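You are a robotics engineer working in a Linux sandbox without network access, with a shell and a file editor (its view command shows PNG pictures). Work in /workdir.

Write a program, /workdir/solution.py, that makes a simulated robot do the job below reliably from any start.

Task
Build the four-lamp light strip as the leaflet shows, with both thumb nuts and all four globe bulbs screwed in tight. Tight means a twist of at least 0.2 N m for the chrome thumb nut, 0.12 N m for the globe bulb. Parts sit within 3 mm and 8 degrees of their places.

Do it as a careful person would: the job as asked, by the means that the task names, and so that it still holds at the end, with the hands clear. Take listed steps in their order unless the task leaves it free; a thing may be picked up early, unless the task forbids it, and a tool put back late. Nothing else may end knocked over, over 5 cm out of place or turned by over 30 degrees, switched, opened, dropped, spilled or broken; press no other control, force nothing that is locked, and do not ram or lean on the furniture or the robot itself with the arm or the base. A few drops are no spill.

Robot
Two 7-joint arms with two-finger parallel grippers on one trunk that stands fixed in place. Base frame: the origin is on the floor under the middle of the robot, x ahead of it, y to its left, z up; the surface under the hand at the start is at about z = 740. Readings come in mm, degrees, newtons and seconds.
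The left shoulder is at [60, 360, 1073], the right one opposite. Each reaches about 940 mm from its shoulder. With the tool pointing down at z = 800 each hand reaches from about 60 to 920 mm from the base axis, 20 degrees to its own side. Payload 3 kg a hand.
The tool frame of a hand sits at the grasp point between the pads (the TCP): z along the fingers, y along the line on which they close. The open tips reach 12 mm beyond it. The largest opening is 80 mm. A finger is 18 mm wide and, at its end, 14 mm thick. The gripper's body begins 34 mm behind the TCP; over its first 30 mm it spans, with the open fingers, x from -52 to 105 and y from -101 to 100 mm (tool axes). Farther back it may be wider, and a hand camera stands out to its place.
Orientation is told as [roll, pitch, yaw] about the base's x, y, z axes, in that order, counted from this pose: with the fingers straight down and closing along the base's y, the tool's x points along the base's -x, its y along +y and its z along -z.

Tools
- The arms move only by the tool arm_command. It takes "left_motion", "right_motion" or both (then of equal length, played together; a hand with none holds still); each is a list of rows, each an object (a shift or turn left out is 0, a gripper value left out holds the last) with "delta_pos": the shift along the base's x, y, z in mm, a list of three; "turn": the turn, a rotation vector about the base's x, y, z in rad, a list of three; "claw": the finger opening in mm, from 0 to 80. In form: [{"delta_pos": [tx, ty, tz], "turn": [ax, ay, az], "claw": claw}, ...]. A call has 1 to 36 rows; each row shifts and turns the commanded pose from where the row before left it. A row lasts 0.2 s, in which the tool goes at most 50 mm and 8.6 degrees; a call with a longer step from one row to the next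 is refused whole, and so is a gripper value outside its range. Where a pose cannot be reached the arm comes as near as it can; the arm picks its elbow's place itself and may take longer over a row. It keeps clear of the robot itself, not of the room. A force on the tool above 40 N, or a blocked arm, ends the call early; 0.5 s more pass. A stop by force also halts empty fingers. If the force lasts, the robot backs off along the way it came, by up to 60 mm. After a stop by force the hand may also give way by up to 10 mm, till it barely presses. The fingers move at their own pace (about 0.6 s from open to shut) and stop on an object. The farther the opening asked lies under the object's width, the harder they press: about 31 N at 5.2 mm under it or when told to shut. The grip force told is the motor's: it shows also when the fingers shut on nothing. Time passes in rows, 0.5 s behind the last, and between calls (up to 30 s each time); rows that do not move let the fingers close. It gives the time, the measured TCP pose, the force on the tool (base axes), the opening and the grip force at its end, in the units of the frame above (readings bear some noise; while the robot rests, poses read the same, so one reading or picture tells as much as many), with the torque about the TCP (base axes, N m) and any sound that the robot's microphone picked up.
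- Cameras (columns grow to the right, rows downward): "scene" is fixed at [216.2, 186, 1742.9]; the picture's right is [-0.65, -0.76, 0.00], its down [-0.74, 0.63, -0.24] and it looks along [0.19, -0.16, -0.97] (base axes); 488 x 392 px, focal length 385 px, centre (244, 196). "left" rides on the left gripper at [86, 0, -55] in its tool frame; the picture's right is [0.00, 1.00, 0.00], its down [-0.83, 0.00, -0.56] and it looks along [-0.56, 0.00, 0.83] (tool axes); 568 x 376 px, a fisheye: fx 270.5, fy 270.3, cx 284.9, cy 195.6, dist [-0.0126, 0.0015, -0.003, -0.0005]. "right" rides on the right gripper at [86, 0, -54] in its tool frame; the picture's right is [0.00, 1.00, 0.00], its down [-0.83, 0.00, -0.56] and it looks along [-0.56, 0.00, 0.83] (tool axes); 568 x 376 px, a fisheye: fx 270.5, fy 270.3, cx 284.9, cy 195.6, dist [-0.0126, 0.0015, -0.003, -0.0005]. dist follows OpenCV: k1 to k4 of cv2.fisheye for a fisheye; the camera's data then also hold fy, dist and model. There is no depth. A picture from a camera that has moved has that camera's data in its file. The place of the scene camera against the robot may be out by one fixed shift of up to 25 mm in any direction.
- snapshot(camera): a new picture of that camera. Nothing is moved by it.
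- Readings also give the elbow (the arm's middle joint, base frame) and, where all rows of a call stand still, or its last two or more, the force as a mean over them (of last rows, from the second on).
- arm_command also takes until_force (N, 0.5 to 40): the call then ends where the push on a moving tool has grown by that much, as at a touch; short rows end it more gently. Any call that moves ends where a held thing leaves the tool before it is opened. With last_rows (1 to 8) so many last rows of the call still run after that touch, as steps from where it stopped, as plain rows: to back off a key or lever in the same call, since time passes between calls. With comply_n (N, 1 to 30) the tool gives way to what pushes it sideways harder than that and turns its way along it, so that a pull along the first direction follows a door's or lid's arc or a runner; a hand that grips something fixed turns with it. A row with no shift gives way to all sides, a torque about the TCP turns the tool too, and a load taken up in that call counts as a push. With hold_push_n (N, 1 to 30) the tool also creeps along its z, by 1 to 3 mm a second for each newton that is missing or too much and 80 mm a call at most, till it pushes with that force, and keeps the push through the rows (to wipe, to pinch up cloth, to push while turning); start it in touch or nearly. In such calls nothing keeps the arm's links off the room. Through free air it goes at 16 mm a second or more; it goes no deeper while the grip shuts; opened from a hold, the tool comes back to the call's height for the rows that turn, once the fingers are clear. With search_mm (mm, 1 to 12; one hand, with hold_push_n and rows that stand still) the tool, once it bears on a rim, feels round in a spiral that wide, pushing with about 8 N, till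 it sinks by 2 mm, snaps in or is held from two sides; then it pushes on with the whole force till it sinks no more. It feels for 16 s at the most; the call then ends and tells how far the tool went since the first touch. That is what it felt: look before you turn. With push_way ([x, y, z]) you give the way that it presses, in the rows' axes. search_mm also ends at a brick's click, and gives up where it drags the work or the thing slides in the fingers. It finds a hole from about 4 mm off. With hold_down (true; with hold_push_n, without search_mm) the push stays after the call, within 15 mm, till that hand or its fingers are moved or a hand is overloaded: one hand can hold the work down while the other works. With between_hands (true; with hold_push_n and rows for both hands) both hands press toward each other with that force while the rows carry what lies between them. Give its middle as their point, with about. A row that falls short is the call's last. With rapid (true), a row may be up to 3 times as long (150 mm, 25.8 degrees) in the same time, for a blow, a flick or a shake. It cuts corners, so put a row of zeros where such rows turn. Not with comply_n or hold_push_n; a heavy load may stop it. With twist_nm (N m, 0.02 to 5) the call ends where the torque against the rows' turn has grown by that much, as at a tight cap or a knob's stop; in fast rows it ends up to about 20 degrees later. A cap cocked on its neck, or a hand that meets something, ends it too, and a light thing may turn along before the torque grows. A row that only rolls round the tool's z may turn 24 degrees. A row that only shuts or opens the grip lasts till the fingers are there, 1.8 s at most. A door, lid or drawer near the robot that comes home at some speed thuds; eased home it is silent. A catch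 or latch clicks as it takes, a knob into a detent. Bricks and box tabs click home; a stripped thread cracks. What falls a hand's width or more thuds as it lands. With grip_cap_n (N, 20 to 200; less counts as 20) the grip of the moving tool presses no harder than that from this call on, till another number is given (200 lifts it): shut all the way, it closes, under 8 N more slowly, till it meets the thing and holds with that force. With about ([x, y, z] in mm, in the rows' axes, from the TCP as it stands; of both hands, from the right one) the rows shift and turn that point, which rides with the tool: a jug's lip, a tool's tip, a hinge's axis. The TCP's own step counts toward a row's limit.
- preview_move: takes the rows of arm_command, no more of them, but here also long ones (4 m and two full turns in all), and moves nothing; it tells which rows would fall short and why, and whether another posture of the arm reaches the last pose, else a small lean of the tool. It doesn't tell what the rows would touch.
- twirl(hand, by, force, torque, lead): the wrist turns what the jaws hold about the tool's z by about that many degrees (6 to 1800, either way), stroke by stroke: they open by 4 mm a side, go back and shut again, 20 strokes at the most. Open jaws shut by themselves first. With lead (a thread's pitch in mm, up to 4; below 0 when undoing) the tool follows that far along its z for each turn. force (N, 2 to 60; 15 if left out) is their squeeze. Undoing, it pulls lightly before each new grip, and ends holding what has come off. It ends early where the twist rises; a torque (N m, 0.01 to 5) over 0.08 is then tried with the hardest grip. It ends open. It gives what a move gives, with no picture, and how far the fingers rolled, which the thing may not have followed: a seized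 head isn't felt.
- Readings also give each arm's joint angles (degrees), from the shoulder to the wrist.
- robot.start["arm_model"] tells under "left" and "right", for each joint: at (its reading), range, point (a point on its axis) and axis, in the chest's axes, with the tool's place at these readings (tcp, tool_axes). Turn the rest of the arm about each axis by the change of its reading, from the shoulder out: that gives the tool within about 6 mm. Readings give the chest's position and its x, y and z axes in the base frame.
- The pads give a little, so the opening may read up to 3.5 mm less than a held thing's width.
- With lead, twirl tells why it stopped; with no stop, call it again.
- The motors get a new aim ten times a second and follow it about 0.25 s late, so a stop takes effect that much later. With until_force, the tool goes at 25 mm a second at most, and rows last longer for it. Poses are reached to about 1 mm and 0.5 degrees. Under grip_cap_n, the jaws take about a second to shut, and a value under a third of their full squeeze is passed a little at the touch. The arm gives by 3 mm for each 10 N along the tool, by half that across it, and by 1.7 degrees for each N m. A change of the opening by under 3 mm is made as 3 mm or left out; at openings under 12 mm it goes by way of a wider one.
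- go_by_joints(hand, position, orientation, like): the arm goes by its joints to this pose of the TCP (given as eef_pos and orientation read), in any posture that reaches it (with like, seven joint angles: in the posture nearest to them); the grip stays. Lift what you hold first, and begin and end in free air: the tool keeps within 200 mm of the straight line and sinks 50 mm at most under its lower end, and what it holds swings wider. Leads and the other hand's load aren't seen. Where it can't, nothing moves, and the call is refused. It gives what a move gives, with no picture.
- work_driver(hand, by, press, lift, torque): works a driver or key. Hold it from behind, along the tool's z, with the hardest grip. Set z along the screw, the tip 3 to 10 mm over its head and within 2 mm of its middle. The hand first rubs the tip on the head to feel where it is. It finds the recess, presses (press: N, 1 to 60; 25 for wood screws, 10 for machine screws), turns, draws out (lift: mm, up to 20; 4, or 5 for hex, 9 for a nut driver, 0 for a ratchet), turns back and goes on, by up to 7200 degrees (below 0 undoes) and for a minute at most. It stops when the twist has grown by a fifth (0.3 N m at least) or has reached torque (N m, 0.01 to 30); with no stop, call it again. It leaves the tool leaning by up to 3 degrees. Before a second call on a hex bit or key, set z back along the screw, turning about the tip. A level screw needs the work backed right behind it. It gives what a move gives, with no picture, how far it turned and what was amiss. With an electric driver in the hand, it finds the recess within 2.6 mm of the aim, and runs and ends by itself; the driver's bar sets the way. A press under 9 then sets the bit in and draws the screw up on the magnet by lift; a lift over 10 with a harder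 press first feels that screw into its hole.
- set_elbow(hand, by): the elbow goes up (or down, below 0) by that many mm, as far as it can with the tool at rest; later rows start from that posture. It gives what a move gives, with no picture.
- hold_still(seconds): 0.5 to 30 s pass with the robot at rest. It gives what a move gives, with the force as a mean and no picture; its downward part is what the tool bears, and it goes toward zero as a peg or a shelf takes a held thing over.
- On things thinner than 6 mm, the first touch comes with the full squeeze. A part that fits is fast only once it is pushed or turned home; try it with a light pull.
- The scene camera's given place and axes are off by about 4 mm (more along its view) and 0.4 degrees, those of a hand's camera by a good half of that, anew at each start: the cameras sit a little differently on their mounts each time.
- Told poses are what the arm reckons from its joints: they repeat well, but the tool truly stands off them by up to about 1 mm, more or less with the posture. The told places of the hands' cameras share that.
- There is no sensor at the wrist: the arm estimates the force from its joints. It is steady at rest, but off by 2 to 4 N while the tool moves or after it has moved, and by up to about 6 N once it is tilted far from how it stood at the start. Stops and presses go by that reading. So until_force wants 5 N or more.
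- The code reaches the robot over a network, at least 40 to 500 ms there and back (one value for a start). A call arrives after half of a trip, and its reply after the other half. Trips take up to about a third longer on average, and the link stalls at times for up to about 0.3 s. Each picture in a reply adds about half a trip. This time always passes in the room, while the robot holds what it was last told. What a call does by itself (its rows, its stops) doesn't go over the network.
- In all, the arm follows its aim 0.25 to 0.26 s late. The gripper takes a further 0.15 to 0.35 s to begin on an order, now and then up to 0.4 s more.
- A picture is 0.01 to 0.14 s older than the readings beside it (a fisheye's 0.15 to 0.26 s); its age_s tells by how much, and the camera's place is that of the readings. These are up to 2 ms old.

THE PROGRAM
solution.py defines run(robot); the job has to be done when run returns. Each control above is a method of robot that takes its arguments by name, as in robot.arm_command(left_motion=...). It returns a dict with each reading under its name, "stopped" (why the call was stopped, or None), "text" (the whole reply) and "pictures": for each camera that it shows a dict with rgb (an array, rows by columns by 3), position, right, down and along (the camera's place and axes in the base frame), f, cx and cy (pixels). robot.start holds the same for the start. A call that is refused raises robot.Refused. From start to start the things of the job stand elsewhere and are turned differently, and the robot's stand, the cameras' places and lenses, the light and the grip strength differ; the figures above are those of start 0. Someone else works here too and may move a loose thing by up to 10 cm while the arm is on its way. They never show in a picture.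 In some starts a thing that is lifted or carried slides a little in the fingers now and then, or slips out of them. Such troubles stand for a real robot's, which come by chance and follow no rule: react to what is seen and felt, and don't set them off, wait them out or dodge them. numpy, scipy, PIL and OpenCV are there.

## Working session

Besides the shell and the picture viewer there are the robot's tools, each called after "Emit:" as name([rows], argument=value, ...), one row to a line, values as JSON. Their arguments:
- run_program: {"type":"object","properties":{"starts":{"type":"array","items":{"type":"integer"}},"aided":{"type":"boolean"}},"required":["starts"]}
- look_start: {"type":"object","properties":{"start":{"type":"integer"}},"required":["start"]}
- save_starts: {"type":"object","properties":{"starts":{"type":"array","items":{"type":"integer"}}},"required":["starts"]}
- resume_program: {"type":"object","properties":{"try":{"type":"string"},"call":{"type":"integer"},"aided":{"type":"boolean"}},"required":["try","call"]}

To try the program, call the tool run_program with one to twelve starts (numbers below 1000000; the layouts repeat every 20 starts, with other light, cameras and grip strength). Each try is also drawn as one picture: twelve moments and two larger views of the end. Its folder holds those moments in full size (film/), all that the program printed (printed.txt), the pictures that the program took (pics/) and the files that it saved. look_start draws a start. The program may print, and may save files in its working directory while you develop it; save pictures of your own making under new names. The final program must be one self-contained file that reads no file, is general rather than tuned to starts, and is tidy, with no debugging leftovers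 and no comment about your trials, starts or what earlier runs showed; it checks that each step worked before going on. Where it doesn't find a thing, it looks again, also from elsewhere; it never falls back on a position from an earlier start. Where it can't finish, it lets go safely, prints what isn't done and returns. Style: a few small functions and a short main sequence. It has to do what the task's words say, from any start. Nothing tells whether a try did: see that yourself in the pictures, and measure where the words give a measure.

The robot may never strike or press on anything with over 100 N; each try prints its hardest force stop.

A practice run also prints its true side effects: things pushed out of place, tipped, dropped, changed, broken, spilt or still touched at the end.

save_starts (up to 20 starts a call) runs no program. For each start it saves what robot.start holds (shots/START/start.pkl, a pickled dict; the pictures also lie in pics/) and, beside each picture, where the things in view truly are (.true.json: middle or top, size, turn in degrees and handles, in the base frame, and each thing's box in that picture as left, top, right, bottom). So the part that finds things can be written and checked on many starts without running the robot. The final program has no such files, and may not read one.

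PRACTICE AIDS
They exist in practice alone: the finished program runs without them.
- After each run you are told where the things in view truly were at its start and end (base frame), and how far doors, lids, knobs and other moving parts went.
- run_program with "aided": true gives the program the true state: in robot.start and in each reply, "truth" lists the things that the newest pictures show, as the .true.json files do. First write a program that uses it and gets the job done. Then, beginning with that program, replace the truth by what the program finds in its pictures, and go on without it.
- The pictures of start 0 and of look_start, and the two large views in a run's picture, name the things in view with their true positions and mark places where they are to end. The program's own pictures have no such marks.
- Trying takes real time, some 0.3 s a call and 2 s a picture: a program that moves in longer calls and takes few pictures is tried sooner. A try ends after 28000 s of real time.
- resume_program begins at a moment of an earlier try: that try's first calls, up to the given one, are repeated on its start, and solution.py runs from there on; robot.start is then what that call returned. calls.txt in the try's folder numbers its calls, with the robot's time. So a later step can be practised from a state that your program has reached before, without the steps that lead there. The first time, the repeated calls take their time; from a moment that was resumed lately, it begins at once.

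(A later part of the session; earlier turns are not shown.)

```bash
cd /workdir; cat src/d.py
```

```text
# ---------------------------------------------------------------- finding the parts

SURE = 0.38  # the match that counts as having found a thing


def survey(bench):
    """Finds the whole kit and calibrates the camera on it."""
    views = bench.overviews
    for viewpoints in ([(520, 0, 360, 22), (480, 200, 240, 15), (480, -100, 240, 15)],
                       [(420, 100, 400, 15), (560, 250, 300, 25), (560, -150, 300, 25)]):
        views[:] = [bench.look_from([x, y, TABLE_Z + z], 0, pitch) for x, y, z, pitch in viewpoints]
        found = []
        for kind, count in KIT.items():
            spots = lattice([500, 0, bench.board_z + kind.height / 2], [280, 450, 0], 2.5 + kind.radius / 80)
            matches = search(views[1:2] if kind.radius > 100 else views, kind, found, spots, postures(kind), count)
            found += [thing for score, thing in matches if score > SURE]
        if len(found) == sum(KIT.values()):
            break
    else:
        raise Failure("some parts of the kit can't be seen")
    bench.things, bench.pan, bench.loose = found, found[0], found[1:]
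    level = np.median([thing.pos[2] for thing in found])
    for thing in found:
        thing.pos[2], thing.axes = level, turned(thing.yaw)
    views = views + [bench.look_from(bench.pan.pos + [x, 0, z], yaw, pitch) for x, z, yaw, pitch in (
        (15, 150, 0, 25), (-85, 130, 0, -15), (0, 130, 0, 0), (0, 130, -90, 0), (0, 150, -180, 0))]
    calibrate(views, found, bench.mount, (6, 5, 4, 3, 2, 1.5, 1, 1))
    bench.board_z, side = bench.pan.pos[2], bench.pan.local(nearest(found, NUT, bench.pan.pos).pos)[1]
    bench.board = Thing(BOARD, bench.pan.pos, turned(bench.pan.yaw + 180 * (side < 0)))
    bench.cover_spot = Thing(COVER, found[1].pos, found[1].axes)
    bench.fixtures = [Thing(PEG, spacer.pos) for spacer in found if spacer.kind is SPACER]
    bench.fixtures += [Thing(RACK, (bulb.pos + nearest(bench.others(bulb), BULB, bulb.pos).pos) / 2, bench.pan.axes)
                       for bulb in found if bulb.kind is BULB]


def nearest(things, kind, point):
    return min((thing for thing in things if thing.kind is kind), key=lambda t: np.linalg.norm(t.pos - point))


def find_again(bench, part):
    """Looks for a part that has moved or fallen, in ever wider circles. A faint match counts if it is seen twice."""
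    kind, glimpses, known = part.kind, [], bench.others(part) + [Thing(LEADS, bench.pan.pos, bench.pan.axes)]
    around = np.r_[part.middle[:2], bench.board_z + 15 + kind.height / 2]
    for span, height, yaws in ((130, 130, (0, 0, -90)), (200, 190, (-45, -135, -180)), (420, 300, (0, 0, -90))):
        middle = np.clip(around, [370, -220, 0], [520, 500, np.inf])
        views = [bench.look_from([*(middle + turned(yaw) @ [40, side * height / 2, 0])[:2], bench.board_z + height],
                                 yaw, 15) for yaw, side in zip(yaws, (1, -1, 0))]
        spots = lattice(around, [span, span, 32], 4 + kind.radius / 80)
        spots = spots[bench.board.local(spots)[:, 1] > LEAFLET_Y - kind.radius]
        score, match = search_anyhow(views, kind, known, spots, bench.board)
        twice = any(np.linalg.norm(match.middle - glimpse) < 8 for glimpse in glimpses)
        glimpses.append(match.middle)
        if score > SURE - 0.13 * twice:
            part.pos, part.axes = match.pos, match.axes
            if kind is BULB:
                inspect_bulb(bench, part)
            elif not part.fallen and np.radians(part.tilt) * kind.radius < 4:
                settle(bench, part)
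            return
    raise Failure(f"a {kind.name} is lost")


def inspect_bulb(bench, bulb):
    """Finds out which way a bulb points: from the height of its globe, or by looking under it from three sides."""
    above, others = np.r_[bulb.grasp_point[:2], bench.board_z + 130], bench.others(bulb)
    views = [bench.look_from(above + turned(yaw) @ [-85, 0, 0], yaw, 0) for yaw in (-90, -25, 40)]
    globe = Thing(GLOBE, bulb.grasp_point - BULB.grip * UP)
    refine(views, globe, others, [3, 3, 3, 0, 0, 0])
    stands = abs(globe.pos[2] - bench.board_z) < 2.5
    bulb.axes = LEVEL if stands else bulb_axes(views, globe, others + bench.fixtures)
    bulb.pos = globe.pos + BULB.grip * (UP - bulb.axes[:, 2])


def settle(bench, part):
    """Puts an upright part level, and on the board or the table if it is that near to one."""
    part.pos, part.axes = part.middle - part.kind.height / 2 * UP, turned(part.yaw)
    for ground in (bench.board_z, bench.board_z - BOARD_THICKNESS):
        if abs(part.pos[2] - ground) < 2.5:
            part.pos[2] = ground


def measure(bench, view, part):
    """Measures a resting part in a close picture. Tells whether it is there."""
    others, turns = bench.others(part), part.kind.period or part.fallen
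    seen = Thing(part.kind, part.pos, part.axes)
    refine([view], seen, others, [1, 1, 0, 0, 0, 3 * bool(turns)])
    if evidence([view], seen, others)[0] < SURE + 0.1:
        snap(view, seen, others, [10, 10, 0], (0, -4, 4, -8, 8) if turns else (0,))
        refine([view], seen, others, [2, 2, 0, 0, 0, 3 * bool(turns)])
    if evidence([view], seen, others)[0] < SURE - (0.14 if part.fallen else 0.08):
        return False
    part.pos, part.axes = seen.pos, seen.axes
    return True


def gone(bench, view, part):
    """Whether a picture shows plainly that a part has left its place."""
    others = bench.others(part)
    match, share = evidence([view], part, others)
    return share > 0.8 and match < 0.2 and not measure(bench, view, Thing(part.kind, part.pos, part.axes))


# ---------------------------------------------------------------- picking and placing

NUDGES = [(0, 0), (0, 0), (0.7, 0), (-0.7, 0), (0, 0.7), (0, -0.7), (1.1, 1.1), (-1.1, -1.1), (1.1, -1.1),
          (-1.1, 1.1), (2, 0), (-2, 0), (0, 2), (0, -2)]


def wrist_allows(pose):
    return -190 < pose[1][0] < 80


def handiest(bench, poses, part):
    """The index of the hand pose (pos, angles, opening) in reach with the best room for the hand and the wrist."""
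    def merit(i):
        room, yaw = bench.clearance(*poses[i], part), poses[i][1][0]
        if part.fallen and not bench.held:
            return min(room, 2) - i / 50
        swing = abs(yaw - bench.hand.angles[0]) * part.kind.radius * bool(bench.held)
        return min(room, 5) + min(room, 12) / 10 - abs(yaw) / 120 - swing / 20000
    for i in sorted(range(len(poses)), key=merit, reverse=True):
        if wrist_allows(poses[i]) and bench.hand.reaches(poses[i][0] + 10 * UP, poses[i][1]):
            return i
    raise Failure(f"a {part.kind.name} is out of reach")


def grasp_poses(bench, part):
    """The ways to take a part: from above, but a bulb that was laid out for it from behind its globe."""
    kind = part.kind
    if not part.fallen:
        yaws = [wrap(part.yaw + 70, 180) - 70] if kind is COVER else range(-180, 46, 15)
        return [(part.grasp_point, np.array([yaw, 0.0, 0.0]), min(80, kind.width + 18)) for yaw in yaws]
    heading, heights = np.degrees(np.arctan2(part.axes[1, 2], part.axes[0, 2])), part.world(kind.skin)[:, 2]
    if kind is BULB and np.linalg.norm(part.middle - bench.spare_spot) < 70 and abs(heading) < 45:
        return [(part.grasp_point, np.array([heading, 57, 0]), kind.width + 18)]
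    ways = [(turn, part.grasp_point, kind.width + 14) for turn in (180, 0)]  # best with its top toward the camera
    if kind is not BULB and 55 < part.tilt < 125:
        ways += [(turn, point, kind.width + 14) for point in (part.middle, part.pos) for turn in (180, 0)]
        ways += [(turn, part.middle, kind.height + 12) for turn in (90, -90)]
    lowest = [-np.inf, -np.inf, max(heights.min() + 13.5, heights.max() - 25)]
    return [(np.maximum(point, lowest) + turned(heading) @ [0, aside, lift],
             np.array([wrap(heading + turn + 100) - 100, 0, 0]), opening)
            for lift in (0, 3) for turn, point, opening in ways for aside in (0, 4, -4)]


def first_to_take(bench, part):
    """The part itself if the fingers have room round it, or else a neighbour in their way (bulbs last: they roll)."""
    poses = list(filter(wrist_allows, grasp_poses(bench, part)))
    near = sorted((other for other in bench.loose if other is not part and other.kind is not COVER),
                  key=lambda other: np.linalg.norm(other.middle - part.middle))[:5]
    groups = [group for size in (1, 2, 3) for group in combinations(near, size)]
    for moved in [(part,), *sorted(groups, key=lambda group: sum(other.kind is BULB for other in group))]:
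        if any(bench.clearance(*pose, part, *moved) > 0.5 for pose in poses):
            return moved[0]
    return part


def still_there(bench, view, part):
    """Measures a part in a picture, and looks for it and for any other loose part that has left its place."""
    missing = [] if measure(bench, view, part) else [part]
    missing += [other for other in bench.loose if other is not part and gone(bench, view, other)]
    for other in missing:
        find_again(bench, other)
    return not missing


def pick(bench, part):
    """Takes a part, looking twice on the way down. Tells whether it is in the fingers."""
    hand, kind, poses = bench.hand, part.kind, grasp_poses(bench, part)
    pos, angles, opening = poses[handiest(bench, poses, part)]
    top, offset = part.world(kind.skin)[:, 2].max(), pos - part.middle
    bench.travel([*pos[:2], top + 65], angles, opening)
    if not still_there(bench, bench.look_closely(), part):
        return False
    bench.move([*(part.middle + offset)[:2], top + 24], pace=10, rest=3)
    if not still_there(bench, bench.look(), part):
        return False
    bench.move([*(part.middle + offset)[:2], hand.pos[2]], squared(hand.angles, part))
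    if not bench.lower(pos[2]):
        bench.move(hand.pos + 1.5 * UP)
    if hand.pos[2] < pos[2] + 10:
        hand.grip(0)
        if hand.read("opening") > min(kind.width, kind.height) - 6:
            bench.hold(part)
            return True
        hand.grip(opening)
    else:  # something stands under a fingertip: another turn of the hand is tried next
        bench.fixtures += [Thing(PEG, hand.tool.world([0, side * (opening / 2 + 7), 26])) for side in (1, -1)]
    find_again(bench, part)
    return False


def squared(angles, part):
    """The hand's angles, turned a little so that its pads lie flat on a part that calls for that."""
    way = part.axes[:, 2] if part.fallen else part.axes[:, 0]
    off = wrap(np.degrees(np.arctan2(way[1], way[0])) - angles[0], 90)
    return angles + [off * (part.fallen or part.kind is COVER), 0, 0]


def measure_grasp(bench, view, bumped):
    """Measures how the held part sits in the fingers: it may have slid down or aside, or tipped between the pads."""
    kind, others, frame = bench.held.kind, bench.others(bench.held), turned(bench.hand.angles[0])
    slides = kind is COVER or (bumped and kind is not NUT)  # chrome shows too little of its outline for this
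    tips, spin = slides and kind is not BULB, 3 * bool(kind.period)
    known = view.tool.carrying(bench.grasp)
    refine([view], known, others, [0.3, 0.5, 3, 0.3, 2 if tips else 0.3, spin], frame)
    guesses = [view.tool.carrying(Thing(None, 9 * UP, turned(0, tip)).carrying(bench.grasp))
               for tip in (np.arange(-10, 11, 2.5) if tips else [0])]
    for guess in guesses:
        snap(view, guess, others, [6 * slides, 0, 11], frame=frame)
        refine([view], guess, others, [2 if slides else 0.3, 0.5, 3, 0.3, 2 if tips else 0.3, spin], frame)
    trust = 0.04 if bumped and slides else 0.1
    seen = max([known, *guesses], key=lambda guess: evidence([view], guess, others)[0] + trust * (guess is known))
    if kind is BULB and bumped:
        follow_cap(view, seen)
    bench.grasp = view.tool.seeing(seen)


def seat_of(bench, step, along, view=None):
    """Where a part is let into the strip (a screwed one goes deeper later), measured anew if a picture is given."""
    spot = bench.pan.world([along, 0, 0])
    guide = bench.pan if step.guide is PAN else nearest(bench.things, HOLDER, spot)
    seen = Thing(step.guide, guide.pos, guide.axes)
    if view:
        refine([view], seen, [bench.held] if step.guide is SOCKET else bench.others(guide), [0.5, 0.5, 0, 0, 0, 0])
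    spot = seen.world([along * (step.guide is PAN), 0, 0])
    height = step.foot + (step.thread.depth if step.thread else 0)
    return Thing(step.kind, [*spot[:2], bench.board_z + height], bench.pan.axes)


def sight_holder(bench, along):
    """Measures where a lampholder stands, for it has play in its pocket."""
    holder = nearest(bench.things, HOLDER, bench.pan.world([along, 0, 0]))
    bench.travel(holder.pos + 100 * UP, np.zeros(3))
    view, socket = bench.look_closely(), Thing(SOCKET, holder.pos)
    snap(view, socket, [], [3, 3, 0])
    refine([view], socket, [], [1, 1, 0, 0, 0, 0])
    holder.pos = socket.pos


def hand_pose(bench, pos, axes):
    """The pose of the hand that gives the held part a place."""
    tool_axes = axes @ bench.grasp.axes.T
    yaw, pitch, roll = Rotation.from_matrix(tool_axes @ DOWN).as_euler("xyz", degrees=True)[::-1]
    return pos - tool_axes @ bench.grasp.pos, np.array([wrap(yaw + 70) - 70, pitch, roll])


def askew(bench):
    """Whether the held part is too far out of line with the fingers to be set in."""
    return 180 - bench.grasp.tilt > (32 if bench.held.kind is BULB else 16)


def insert(bench, step, along):
    """Sets the held part on its seat, trying round the aim if it catches on a rim. Tells whether it went in."""
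    hand, part, seat = bench.hand, bench.held, seat_of(bench, step, along)
    hover = (bench.board_z + step.entry - seat.pos[2] + (40 if part.kind is BULB else 16)) * UP
    turns = [turned(turn) for turn in range(0, 360, part.kind.period or 15)]
    poses = [(*hand_pose(bench, seat.pos, turn @ seat.axes), part.kind.width + 11) for turn in turns]
    choice = handiest(bench, poses, part)
    bench.travel(poses[choice][0] + hover, poses[choice][1])
    for bumps, nudge in enumerate(NUDGES):
        view = bench.look_closely()
        measure_grasp(bench, view, bumps > 0)
        if askew(bench):
            break
        seat = seat_of(bench, step, along, view)
        pos, angles = hand_pose(bench, seat.pos + [*nudge, 0], turns[choice] @ seat.axes)
        bench.move(pos + hover, angles, pace=6, rest=1)
        if part.kind is COVER:
            hand.turn_exactly(angles[0])
            if bench.lower(pos[2] + 28):
                hand.wobble_down(16)
        for _ in range(2):
            bench.lower(pos[2] - 2.5)
            if hand.read("eef_pos")[2] < pos[2] + 2:
                return True
        bench.move([*hand.pos[:2], pos[2] + hover[2]], pace=8, rest=3)
    return False


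def let_go(bench):
    """Opens the fingers a little if they grip, and draws the hand up."""
    bench.held = None
    if bench.hand.read("finger_force") > 5:
        bench.hand.grip(min(80, bench.hand.read("opening") + 11))
    bench.move(bench.hand.pos + 55 * UP, pace=12, rest=3)


def pose_to_set_down(bench, spot, angles):
    """Where the hand puts the held part down on a spot, as gently as its bulk allows."""
    tool = Thing(None, [0, 0, 0], turned(*angles) @ DOWN)
    part = tool.carrying(bench.grasp)
    hand_low = min(tool.world(skin(solid, 200))[:, 2].min() for solid in hand_solids(0))
    bearing = GLOBE if part.kind is BULB else part.kind  # a bulb's neck gives way till the globe lies
    return spot - np.r_[part.middle[:2], min(part.world(bearing.skin)[:, 2].min() + 1, hand_low - 2)]


def free_spot(bench, angles):
    """A bare place on the table, beside the kit, where the hand can put the held part down at these angles."""
    view = bench.overviews[1]
    clutter = np.abs(view.softened(1.5))
    spots = lattice([430, 440, bench.board_z - BOARD_THICKNESS], [60, 180, 0], 20)

    def demerit(spot):
        remote = abs(spot[0] - 410) > 20 or spot[1] > 580
        return view.sample(clutter, lattice(spot + [60, 0, 0], [140, 135, 0], 5)).mean() + remote
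    for spot in sorted(spots, key=demerit):
        pos = pose_to_set_down(bench, spot, angles)
        if bench.clearance(pos, angles, 40, bench.held) > 20 and bench.hand.reaches(pos, angles):
            return spot
    raise Failure(f"there is no room to put a {bench.held.kind.name} down")


def angles_to_set_down(bench):
    """The hand's angles that tip a fallen part upright, or else lay it out to be taken the right way round.

    The hand tips with its fingers toward the robot, which keeps the forearm high.
    """
    kind, (ahead, aside, down) = bench.held.kind, bench.grasp.axes[:, 2]
    bearing, held_at = np.degrees(np.arctan2(aside, ahead)), bench.grasp.local(np.zeros(3))[2]
    if kind is BULB:
        return np.array([wrap(bearing - 90) - 85, 0, 0] if askew(bench) else [0, 57, 0.0])
    if (abs(bearing) < 30 and held_at > kind.grip - 4) or down > 0.9:
        return np.array([15, np.clip(np.degrees(np.arccos(-down)) - kind.lean, 0, 72), 0])
    return np.array([bearing / 2 - 80, 0, 0])


def set_aside(bench):
    """Puts the held part down to be taken anew: the cover where it first lay, any other on a free spot."""
    part = bench.held
    if part.kind is COVER:
        turn = part.yaw - wrap(part.yaw - bench.cover_spot.yaw, COVER.period)
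        pos, angles = hand_pose(bench, bench.cover_spot.pos - UP, turned(turn))
    else:
        angles = angles_to_set_down(bench)
        bench.spare_spot = free_spot(bench, angles)
        pos = pose_to_set_down(bench, bench.spare_spot, angles)
    bench.travel(pos + 30 * UP, angles)
    bench.lower(pos[2])
    let_go(bench)
    find_again(bench, part)


def seated(part, seat):
    off = wrap(part.yaw - seat.yaw, part.kind.period) if part.kind.period else 0
    return np.linalg.norm(part.pos - seat.pos) < 2.8 and part.tilt < 8 and abs(off) < 6


def bring(bench, part, step, along):
    """One try at bringing a part to its seat. Afterwards its place is known, wherever it has got to."""
    bench.unwind()
    if step.guide is not PAN:
        sight_holder(bench, along)
    if not pick(bench, first_to_take(bench, part)):
        return
    if bench.held is not part or askew(bench) or not insert(bench, step, along):
        set_aside(bench)
    elif step.thread:
        part.pos, part.axes = seat_of(bench, step, along).pos, LEVEL
    else:
        let_go(bench)
        part.pos[2], part.axes = bench.board_z + step.foot, turned(part.yaw)
        if not (measure(bench, bench.look_closely(), part) and seated(part, seat_of(bench, step, along))):
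            find_again(bench, part)


def place(bench, step, along):
    """Puts a part on its seat, finding it again whenever it is moved, slips or falls."""
    part = nearest(bench.loose, step.kind, seat_of(bench, step, along).pos)
    for _ in range(12):
        try:
            bring(bench, part, step, along)
        except Slipped as slip:
            find_again(bench, *slip.args)
        if seated(part, seat_of(bench, step, along)):
            bench.loose.remove(part)
            return part
    raise Failure(f"a {part.kind.name} doesn't go into its place")


# ---------------------------------------------------------------- screwing

def nip_up(hand):
    """Turns a nut on with the hardest grip. Tells whether the pads rode over its corners, which takes 0.3 N m."""
    hand.grip(0)
    openings = []
    for _ in range(14):
        hand.move(hand.pos, hand.angles - [8, 0, 0])
        openings.append(hand.read("opening"))
    hand.grip(NUT.width + 13)
    return np.ptp(openings[-6:]) > 0.7


def screw_in(bench, part, thread):
    """Screws a seated part down until it has made its turns and is tight."""
    hand, upright = bench.hand, np.array([-60.0, 0, 0])
    in_line = np.linalg.norm(hand.read("eef_pos") - part.grasp_point) < 3.5 and np.hypot(*hand.angles[1:]) < 3
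    if not (bench.held and in_line):
        let_go(bench)
        bench.travel(part.grasp_point + 50 * UP, upright, part.kind.width + 14)
        if not bench.lower(part.grasp_point[2]):
            raise Failure(f"the fingers can't get round a {part.kind.name}")
    bench.held, start, share = None, part.pos, 0
    for _ in range(7):
        rolled, twisted = hand.twirl(thread)
        share += rolled / 360 * thread.lead / thread.depth
        part.pos = start - min(share, 1) * thread.depth * UP
        bench.move(part.grasp_point, upright if part.kind is NUT else hand.angles * [1, 0, 0])
        if twisted and share > 0.9 and (part.kind is not NUT or nip_up(hand)):
            let_go(bench)
            return
    raise Failure(f"a {part.kind.name} doesn't come tight")


# ---------------------------------------------------------------- the job

def clear_away(bench):
    """Puts down what is held, and lifts the hand clear of the work."""
    try:
        if bench.held in bench.loose:
            set_aside(bench)
        let_go(bench)
    except (Failure, Slipped):
        bench.hand.grip(min(80, bench.hand.read("opening") + 11))
    bench.hand.move([*bench.hand.pos[:2], bench.board_z + 260])


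def run(robot):
    bench, to_do = Bench(robot), [(step, along) for step in STEPS for along in step.places]
    try:
        Hand(robot, "right").move([320, -580, TABLE_Z + 340])
        survey(bench)
        while to_do:
            step, along = to_do[0]
            part = place(bench, step, along)
            if step.thread:
                screw_in(bench, part, step.thread)
            to_do.pop(0)
    except (Failure, robot.Refused) as trouble:
        print(f"Stopped: {trouble}. Not fitted:", ", ".join(step.kind.name for step, _ in to_do))
    clear_away(bench)
```

```bash
cd /workdir; cat mk.sh; echo ------; cat src/z.py; echo ------; cat dev/cases.py; echo ------; cat dev/reg.py; echo ------; cat dev/cmp.py; echo -----; cat dev/var_none.py; echo -----; cat dev/t46.py; ls -t dev | head -40; ls /tmp/sel | wc -l; df -h /workdir /tmp | head
```

```text
#!/bin/bash
# mk.sh [extra files]: development build;  mk.sh final: the program alone
cd /workdir
if [ "$1" = final ]; then cat src/a.py src/b.py src/c.py src/d.py > solution.py; else cat src/a.py src/b.py src/c.py src/d.py src/z.py "$@" > solution.py; fi
python3 -m py_compile solution.py && wc -l solution.py
------


# ---- development wrapper
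import pickle, time, functools
np.set_printoptions(precision=2, suppress=True, linewidth=200)
_LOG = open('log.txt', 'w'); _B = [None]; _N = [0]; _TR = [None]
def log(*a, loud=False):
    t = _B[0].hand.state['time_s'] if _B[0] else 0
    print('%6.1f' % t, *a, file=_LOG, flush=True)
    if loud: print('%.0f' % t, *a)
def _ts(t): return '%s %s yaw %.2f tilt %.1f' % (t.kind.name if t.kind else '', t.pos, t.yaw, t.tilt) + (' mid %s' % t.middle if t.tilt > 10 else '')
_WORD = {'lampholder': 'lampholder', 'spacer': 'spacer', 'thumb nut': 'nut', 'sleeve': 'sleeve', 'bulb': 'bulb', 'cover': 'cover', 'back pan': 'pan'}
def _true(t):
    T = [o for o in (_TR[0] or []) if _WORD[t.kind.name] in o['name']]
    if not T: return ''
    o = min(T, key=lambda o: np.linalg.norm(np.array(o['centre']) - t.world([0, 0, t.kind.height / 2])))
    return 'TRUE %s foot %s yaw %s tilt %s' % (o['centre'], o['foot_top_z'][0], o['yaw'], o['tilt'])
def _look(self):
    rep = self.robot.snapshot(camera='left'); p = rep['pictures']['left']; _TR[0] = rep.get('truth')
    v = View(p, self.hand.tool, float(self.hand.read('opening')), self.mount)
    d = dict(p); d['state'] = {k: x for k, x in self.hand.state.items() if k != 'pictures'}; d['truth'] = _TR[0]
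    d['things'] = [(t.kind.name, t.pos.copy(), t.axes.copy()) for t in self.things]; d['mount'] = (self.mount.pos, self.mount.axes)
    d['held'] = self.things.index(self.held) if self.held else None
    pickle.dump(d, open('v%03d.pkl' % _N[0], 'wb')); log('look', _N[0], v.tool.pos, self.hand.read('orientation'), 'cmd', self.hand.pos, self.hand.angles); _N[0] += 1
    return v
Bench.look = _look
def _hook(owner, name, after):
    f = getattr(owner, name) if owner else globals()[name]
    @functools.wraps(f)
    def g(*a, **k):
        t0 = time.time(); r = f(*a, **k); after(r, time.time() - t0, *a, **k); return r
    setattr(owner, name, g) if owner else globals().__setitem__(name, g)
_hook(Bench, '__init__', lambda r, dt, b, robot: _B.__setitem__(0, b))
def _extra(st): return ' | '.join(l[:230] for l in st['text'].split('\n') if not l.startswith(('stops so far', 'time_s', 'left_', 'right_', 'chest', 'left joints', 'right joints', 'truth')))
def _send(r, dt, h, rows, **g):
    x = _extra(h.state)
    if x and not g: log('  reply', h.read('eef_pos'), h.read('opening'), x, loud=not r)
_hook(Hand, 'send', _send)
_hook(Bench, 'lower', lambda r, dt, b, z, **k: log('  lower', '%.1f' % z, r, b.hand.read('eef_pos'), 'F', b.hand.read('force'), _extra(b.hand.state)[:110]))
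_hook(Hand, 'twirl', lambda r, dt, h, t: log('  twirl', r, h.read('eef_pos'), h.read('orientation'), h.angles, _extra(h.state)))
_hook(None, 'survey', lambda r, dt, b: log('survey %.0fs' % dt, 'mount', b.mount.pos, 'board %.2f' % b.board_z, _ts(b.pan)))
_hook(None, 'search', lambda r, dt, v, kind, *a, **k: log('  search %.0fs' % dt, [('%.2f' % s, _ts(t)) for s, t in r]))
_hook(None, 'find_again', lambda r, dt, b, p: log('FOUND AGAIN', _ts(p), _true(p), loud=True))
_hook(None, 'measure', lambda r, dt, b, v, p: log('  measure', r, _ts(p), np.array(evidence([v], p, b.others(p) if p in b.things else [])), _true(p)))
_hook(Bench, 'hold', lambda r, dt, b, p: log('  hold', b.width, b.grasp.pos))
_hook(None, 'measure_grasp', lambda r, dt, b, v, *k: log('  grasp', b.grasp.pos, 'axis', b.grasp.axes[:, 2] * 57.3, _ts(v.tool.carrying(b.grasp)), np.array(evidence([v], v.tool.carrying(b.grasp), b.others(b.held))), _true(b.held)))
_hook(None, 'seat_of', lambda r, dt, b, s, a, view=None: view and log('  seat', _ts(r)))
_hook(None, 'insert', lambda r, dt, b, s, a: log('  inserted', r))
_hook(None, 'place', lambda r, dt, b, s, a: log('DONE', s.kind.name, a, 'real %.0fs' % dt))
_hook(None, 'screw_in', lambda r, dt, b, p, t: log('TIGHT', 'real %.0fs' % dt))
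_hook(None, 'nip_up', lambda r, dt, h: log('  nip', r))
_hook(None, 'follow', lambda r, dt, v, T, O: log('  follow', _ts(T[0])))
_hook(Hand, 'turn_exactly', lambda r, dt, h, y: log('  exact %.2f' % y, h.read('orientation'), h.read('eef_pos')))
_hook(Hand, 'wobble_down', lambda r, dt, h, y: log('  wobble', h.read('eef_pos'), h.read('force'), h.read('ft_torque'), _extra(h.state)[:60]))
_hook(None, 'sight_holder', lambda r, dt, b, a: log('  sight', _ts(nearest(b.things, HOLDER, b.pan.world([a, 0, 0]))), _true(nearest(b.things, HOLDER, b.pan.world([a, 0, 0])))))
_hook(Bench, 'travel', lambda r, dt, b, p, a, *k, **kw: abs(a[1]) > 30 and log('  tilted', p, a, b.hand.read('joint angles'), 'elbow', b.hand.read('elbow')))
_hook(None, 'set_aside', lambda r, dt, b: log('SET ASIDE', loud=True))
_hook(None, 'first_to_take', lambda r, dt, b, p: r is not p and log('IN THE WAY', _ts(r), loud=True))

_hook(Bench, 'unwind', lambda r, dt, b: log('  joints', b.hand.read('joint angles'), 'UNWOUND' if abs(b.hand.pos[2] - b.board_z - 200) < 3 else ''))
_hook(None, 'inspect_bulb', lambda r, dt, b, p: log('  inspected', _ts(p), p.axes[:, 2], _true(p)))
------
import re,glob,pickle,numpy as np,collections
cases=[]
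for log in sorted(glob.glob('runs/0*_start*/log.txt')):
    d=log[:-8]; looks=[]; surveyed=False; rings=[]; last=None
    for l in open(log):
        m=re.match(r'\s*\S+ look (\d+)',l)
        if m: looks.append(int(m[1])); continue
        if re.match(r'\s*\S+ survey ',l): surveyed=True
        if surveyed and re.match(r'\s*\S+\s+search ',l):
            if not rings or rings[-1]!=looks[-3:]: rings.append(looks[-3:])
        m=re.match(r'\s*\S+ FOUND AGAIN ([a-z ]+) \[(.*?)\] yaw (\S+) tilt (\S+)(.*)',l)
        if m:
            t=re.search(r'TRUE \[(.*?)\].*tilt (\S+)',m[5])
            cases.append(dict(dir=d,kind=m[1],pos=np.array(m[2].split(),float),tilt=float(m[4]),rings=rings,next=looks[-1]+1,
               true=np.array(t[1].split(','),float) if t else None,ttilt=float(t[2]) if t else None)); rings=[]
    if rings: cases.append(dict(dir=d,kind=None,rings=rings,true=None))
print(len(cases)); print(collections.Counter((c['dir'][5:8],c['true'] is not None) for c in cases))
print(collections.Counter((c['kind'],len(c['rings'])) for c in cases))
pickle.dump(cases,open('dev/cases.pkl','wb'))
------
# usage: reg.py variant.py out shard nshards
import sys,os,re
os.environ['OMP_NUM_THREADS']=os.environ['OPENBLAS_NUM_THREADS']='1'
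exec(open('/workdir/dev/replay.py').read()); cv2.setNumThreads(1)
exec(open(sys.argv[1]).read())
def build():
    out=[]
    rel,proto=rel_tool('runs/049_start116/v010.pkl'); v,T,held,_=loadv('runs/049_start116/v014.pkl')
    fs=sorted(glob.glob('runs/048_start116/pics/*_left.png'))[-9:]
    for i in range(2):
        out.append((f'116/{i}',lambda i=i,v=v,T=T,held=held:([from_png(f,rel,proto,v.mount) for f in fs[3*i:3*i+3]],T,held),(130,200)[i],np.array([488,101.6,780.5]),19))
    for ns,span in (((15,16,17),130),((20,21,22),130),((23,24,25),200)):
        def get(ns=ns):
            L=[loadv('runs/050_start3/v%03d.pkl'%n) for n in ns]; T=L[-1][1]
            return [l[0] for l in L],T,max((t for t in T if t.kind is HOLDER),key=lambda t:t.pos[0])
        out.append((f'050_3/{ns[0]}',get,span,np.array([515,-11,771.]),112))
    for c in pickle.load(open('dev/cases.pkl','rb')):
        if c['true'] is None or c['dir'][5:8]<'039' or not c['rings']: continue
        if np.linalg.norm(c['true'][:2]-c['pos'][:2])>60 or not os.path.exists(c['dir']+'/v%03d.pkl'%c['next']): continue
        def get(c=c):
            L=[loadv(c['dir']+'/v%03d.pkl'%n) for n in c['rings'][0]]; T=L[-1][1]
            T2=loadv(c['dir']+'/v%03d.pkl'%c['next'])[1]
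            i=min((i for i,t in enumerate(T2) if t.kind.name==c['kind']),key=lambda i:np.linalg.norm(T2[i].pos-c['pos']))
            return [l[0] for l in L],T,T[i]
        out.append((c['dir'][5:]+'/%d'%c['rings'][0][0],get,130,c['true'],c['ttilt'],c))
    return out
C=build()
sel=os.environ.get('SEL')
if sel: keep=set(open(sel).read().split()); C=[c for c in C if c[0] in keep]
with open(sys.argv[2],'w') as o:
  for name,get,span,true,ttilt,*c in C[int(sys.argv[3])::int(sys.argv[4])]:
    views,T,part=get(); kind=part.kind; known=[t for t in T if t is not part]; bz=T[0].pos[2]
    known+=[Thing(LEADS,T[0].pos,T[0].axes)]
    board=Thing(BOARD,T[0].pos,turned(T[0].yaw+180*(T[0].axes[1,0]<0)))
    around=np.r_[part.middle[:2],bz+15+kind.height/2]
    spots=lattice(around,[span,span,32],4+kind.radius/80); spots=spots[board.local(spots)[:,1]>LEAFLET_Y-kind.radius]
    t0=time.time(); s,m=search_anyhow(views,kind,known,spots,board)
    print(name,kind.name.replace(' ','_'),'%.2f'%s,'%.1f'%np.linalg.norm((m.middle-true)[:2]),'%.1f'%(m.middle-true)[2],'%.0f'%m.tilt,'%.0f'%ttilt,'%.0f'%(time.time()-t0),*true,file=o,flush=True)
------
import sys
R=[{l.split()[0]:l.split() for l in open(f)} for f in sys.argv[1:]]
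def verdict(r):
    s,d=float(r[2]),float(r[3]); good=d<(30 if r[1]=='bulb' else 8)
    return ('OK' if good else 'WRONG') if s>0.38 else ('faint' if good and s>0.25 else 'miss')
import collections
keys=[k for k in R[0] if all(k in r for r in R)]
for r in R: print(collections.Counter(verdict(r[k]) for k in keys), 'time',sum(float(r[k][7]) for k in keys))
for k in keys:
    if any(verdict(r[k])!='OK' for r in R): print(k,R[0][k][1],R[0][k][8:],'tt',R[0][k][6],*[(verdict(r[k]),*r[k][2:6]) for r in R])
-----

-----
exec(open('/workdir/dev/lib.py').read())
import re
def looks(d,t0,t1): return [int(m[2]) for l in open(f'runs/{d}/log.txt') if (m:=re.match(r'\s*(\S+) look (\d+)',l)) and t0<=float(m[1])<=t1]
rows=[]
for d,ns,c in (('051_start1',looks('051_start1',486,500),(465,-130,770)),('051_start1',looks('051_start1',974,1010)[:3],(442,-28,762)),('051_start6',looks('051_start6',1352,1364),(425,-155,765))):
    print(ns); row=[]
    for n in ns:
        v,T,_,_=loadv(f'runs/{d}/v{n:03d}.pkl')
        B=[t for t in T if t.kind is BULB and t.pos[1]<0]
        R=[Thing(RACK,(B[0].pos+B[1].pos)/2,T[0].axes)] if d[-1]=='6' else []
        row.append(draw(v,R,2.5,(c,(560,420))))
    rows.append(np.hstack(row))
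cv2.imwrite('/tmp/m.png',np.vstack(rows))
t46.py
quiet.py
e_drop3.py
c_drop3.py
var_none.py
cases.pkl
reg.py
t45.py
t44.py
ab.py
var_dbg.py
cmp.py
var_b.py
var_old.py
t43.py
t42.py
cases.py
replay.py
e_first.py
c_drop2.py
e_drop2.py
t40.py
t41.py
t39.py
nutcases.py
t38.py
t35.py
t37.py
t36.py
t34.py
e_nut.py
e_grip.py
c_drop.py
t33.py
t32.py
t31.py
t30.py
e_hand.py
t29.py
t28.py
1
Filesystem      Size  Used Avail Use% Mounted on
/dev/vda        252G  9.3G   72G  12% /
/dev/vda        252G  9.3G   72G  12% /
```

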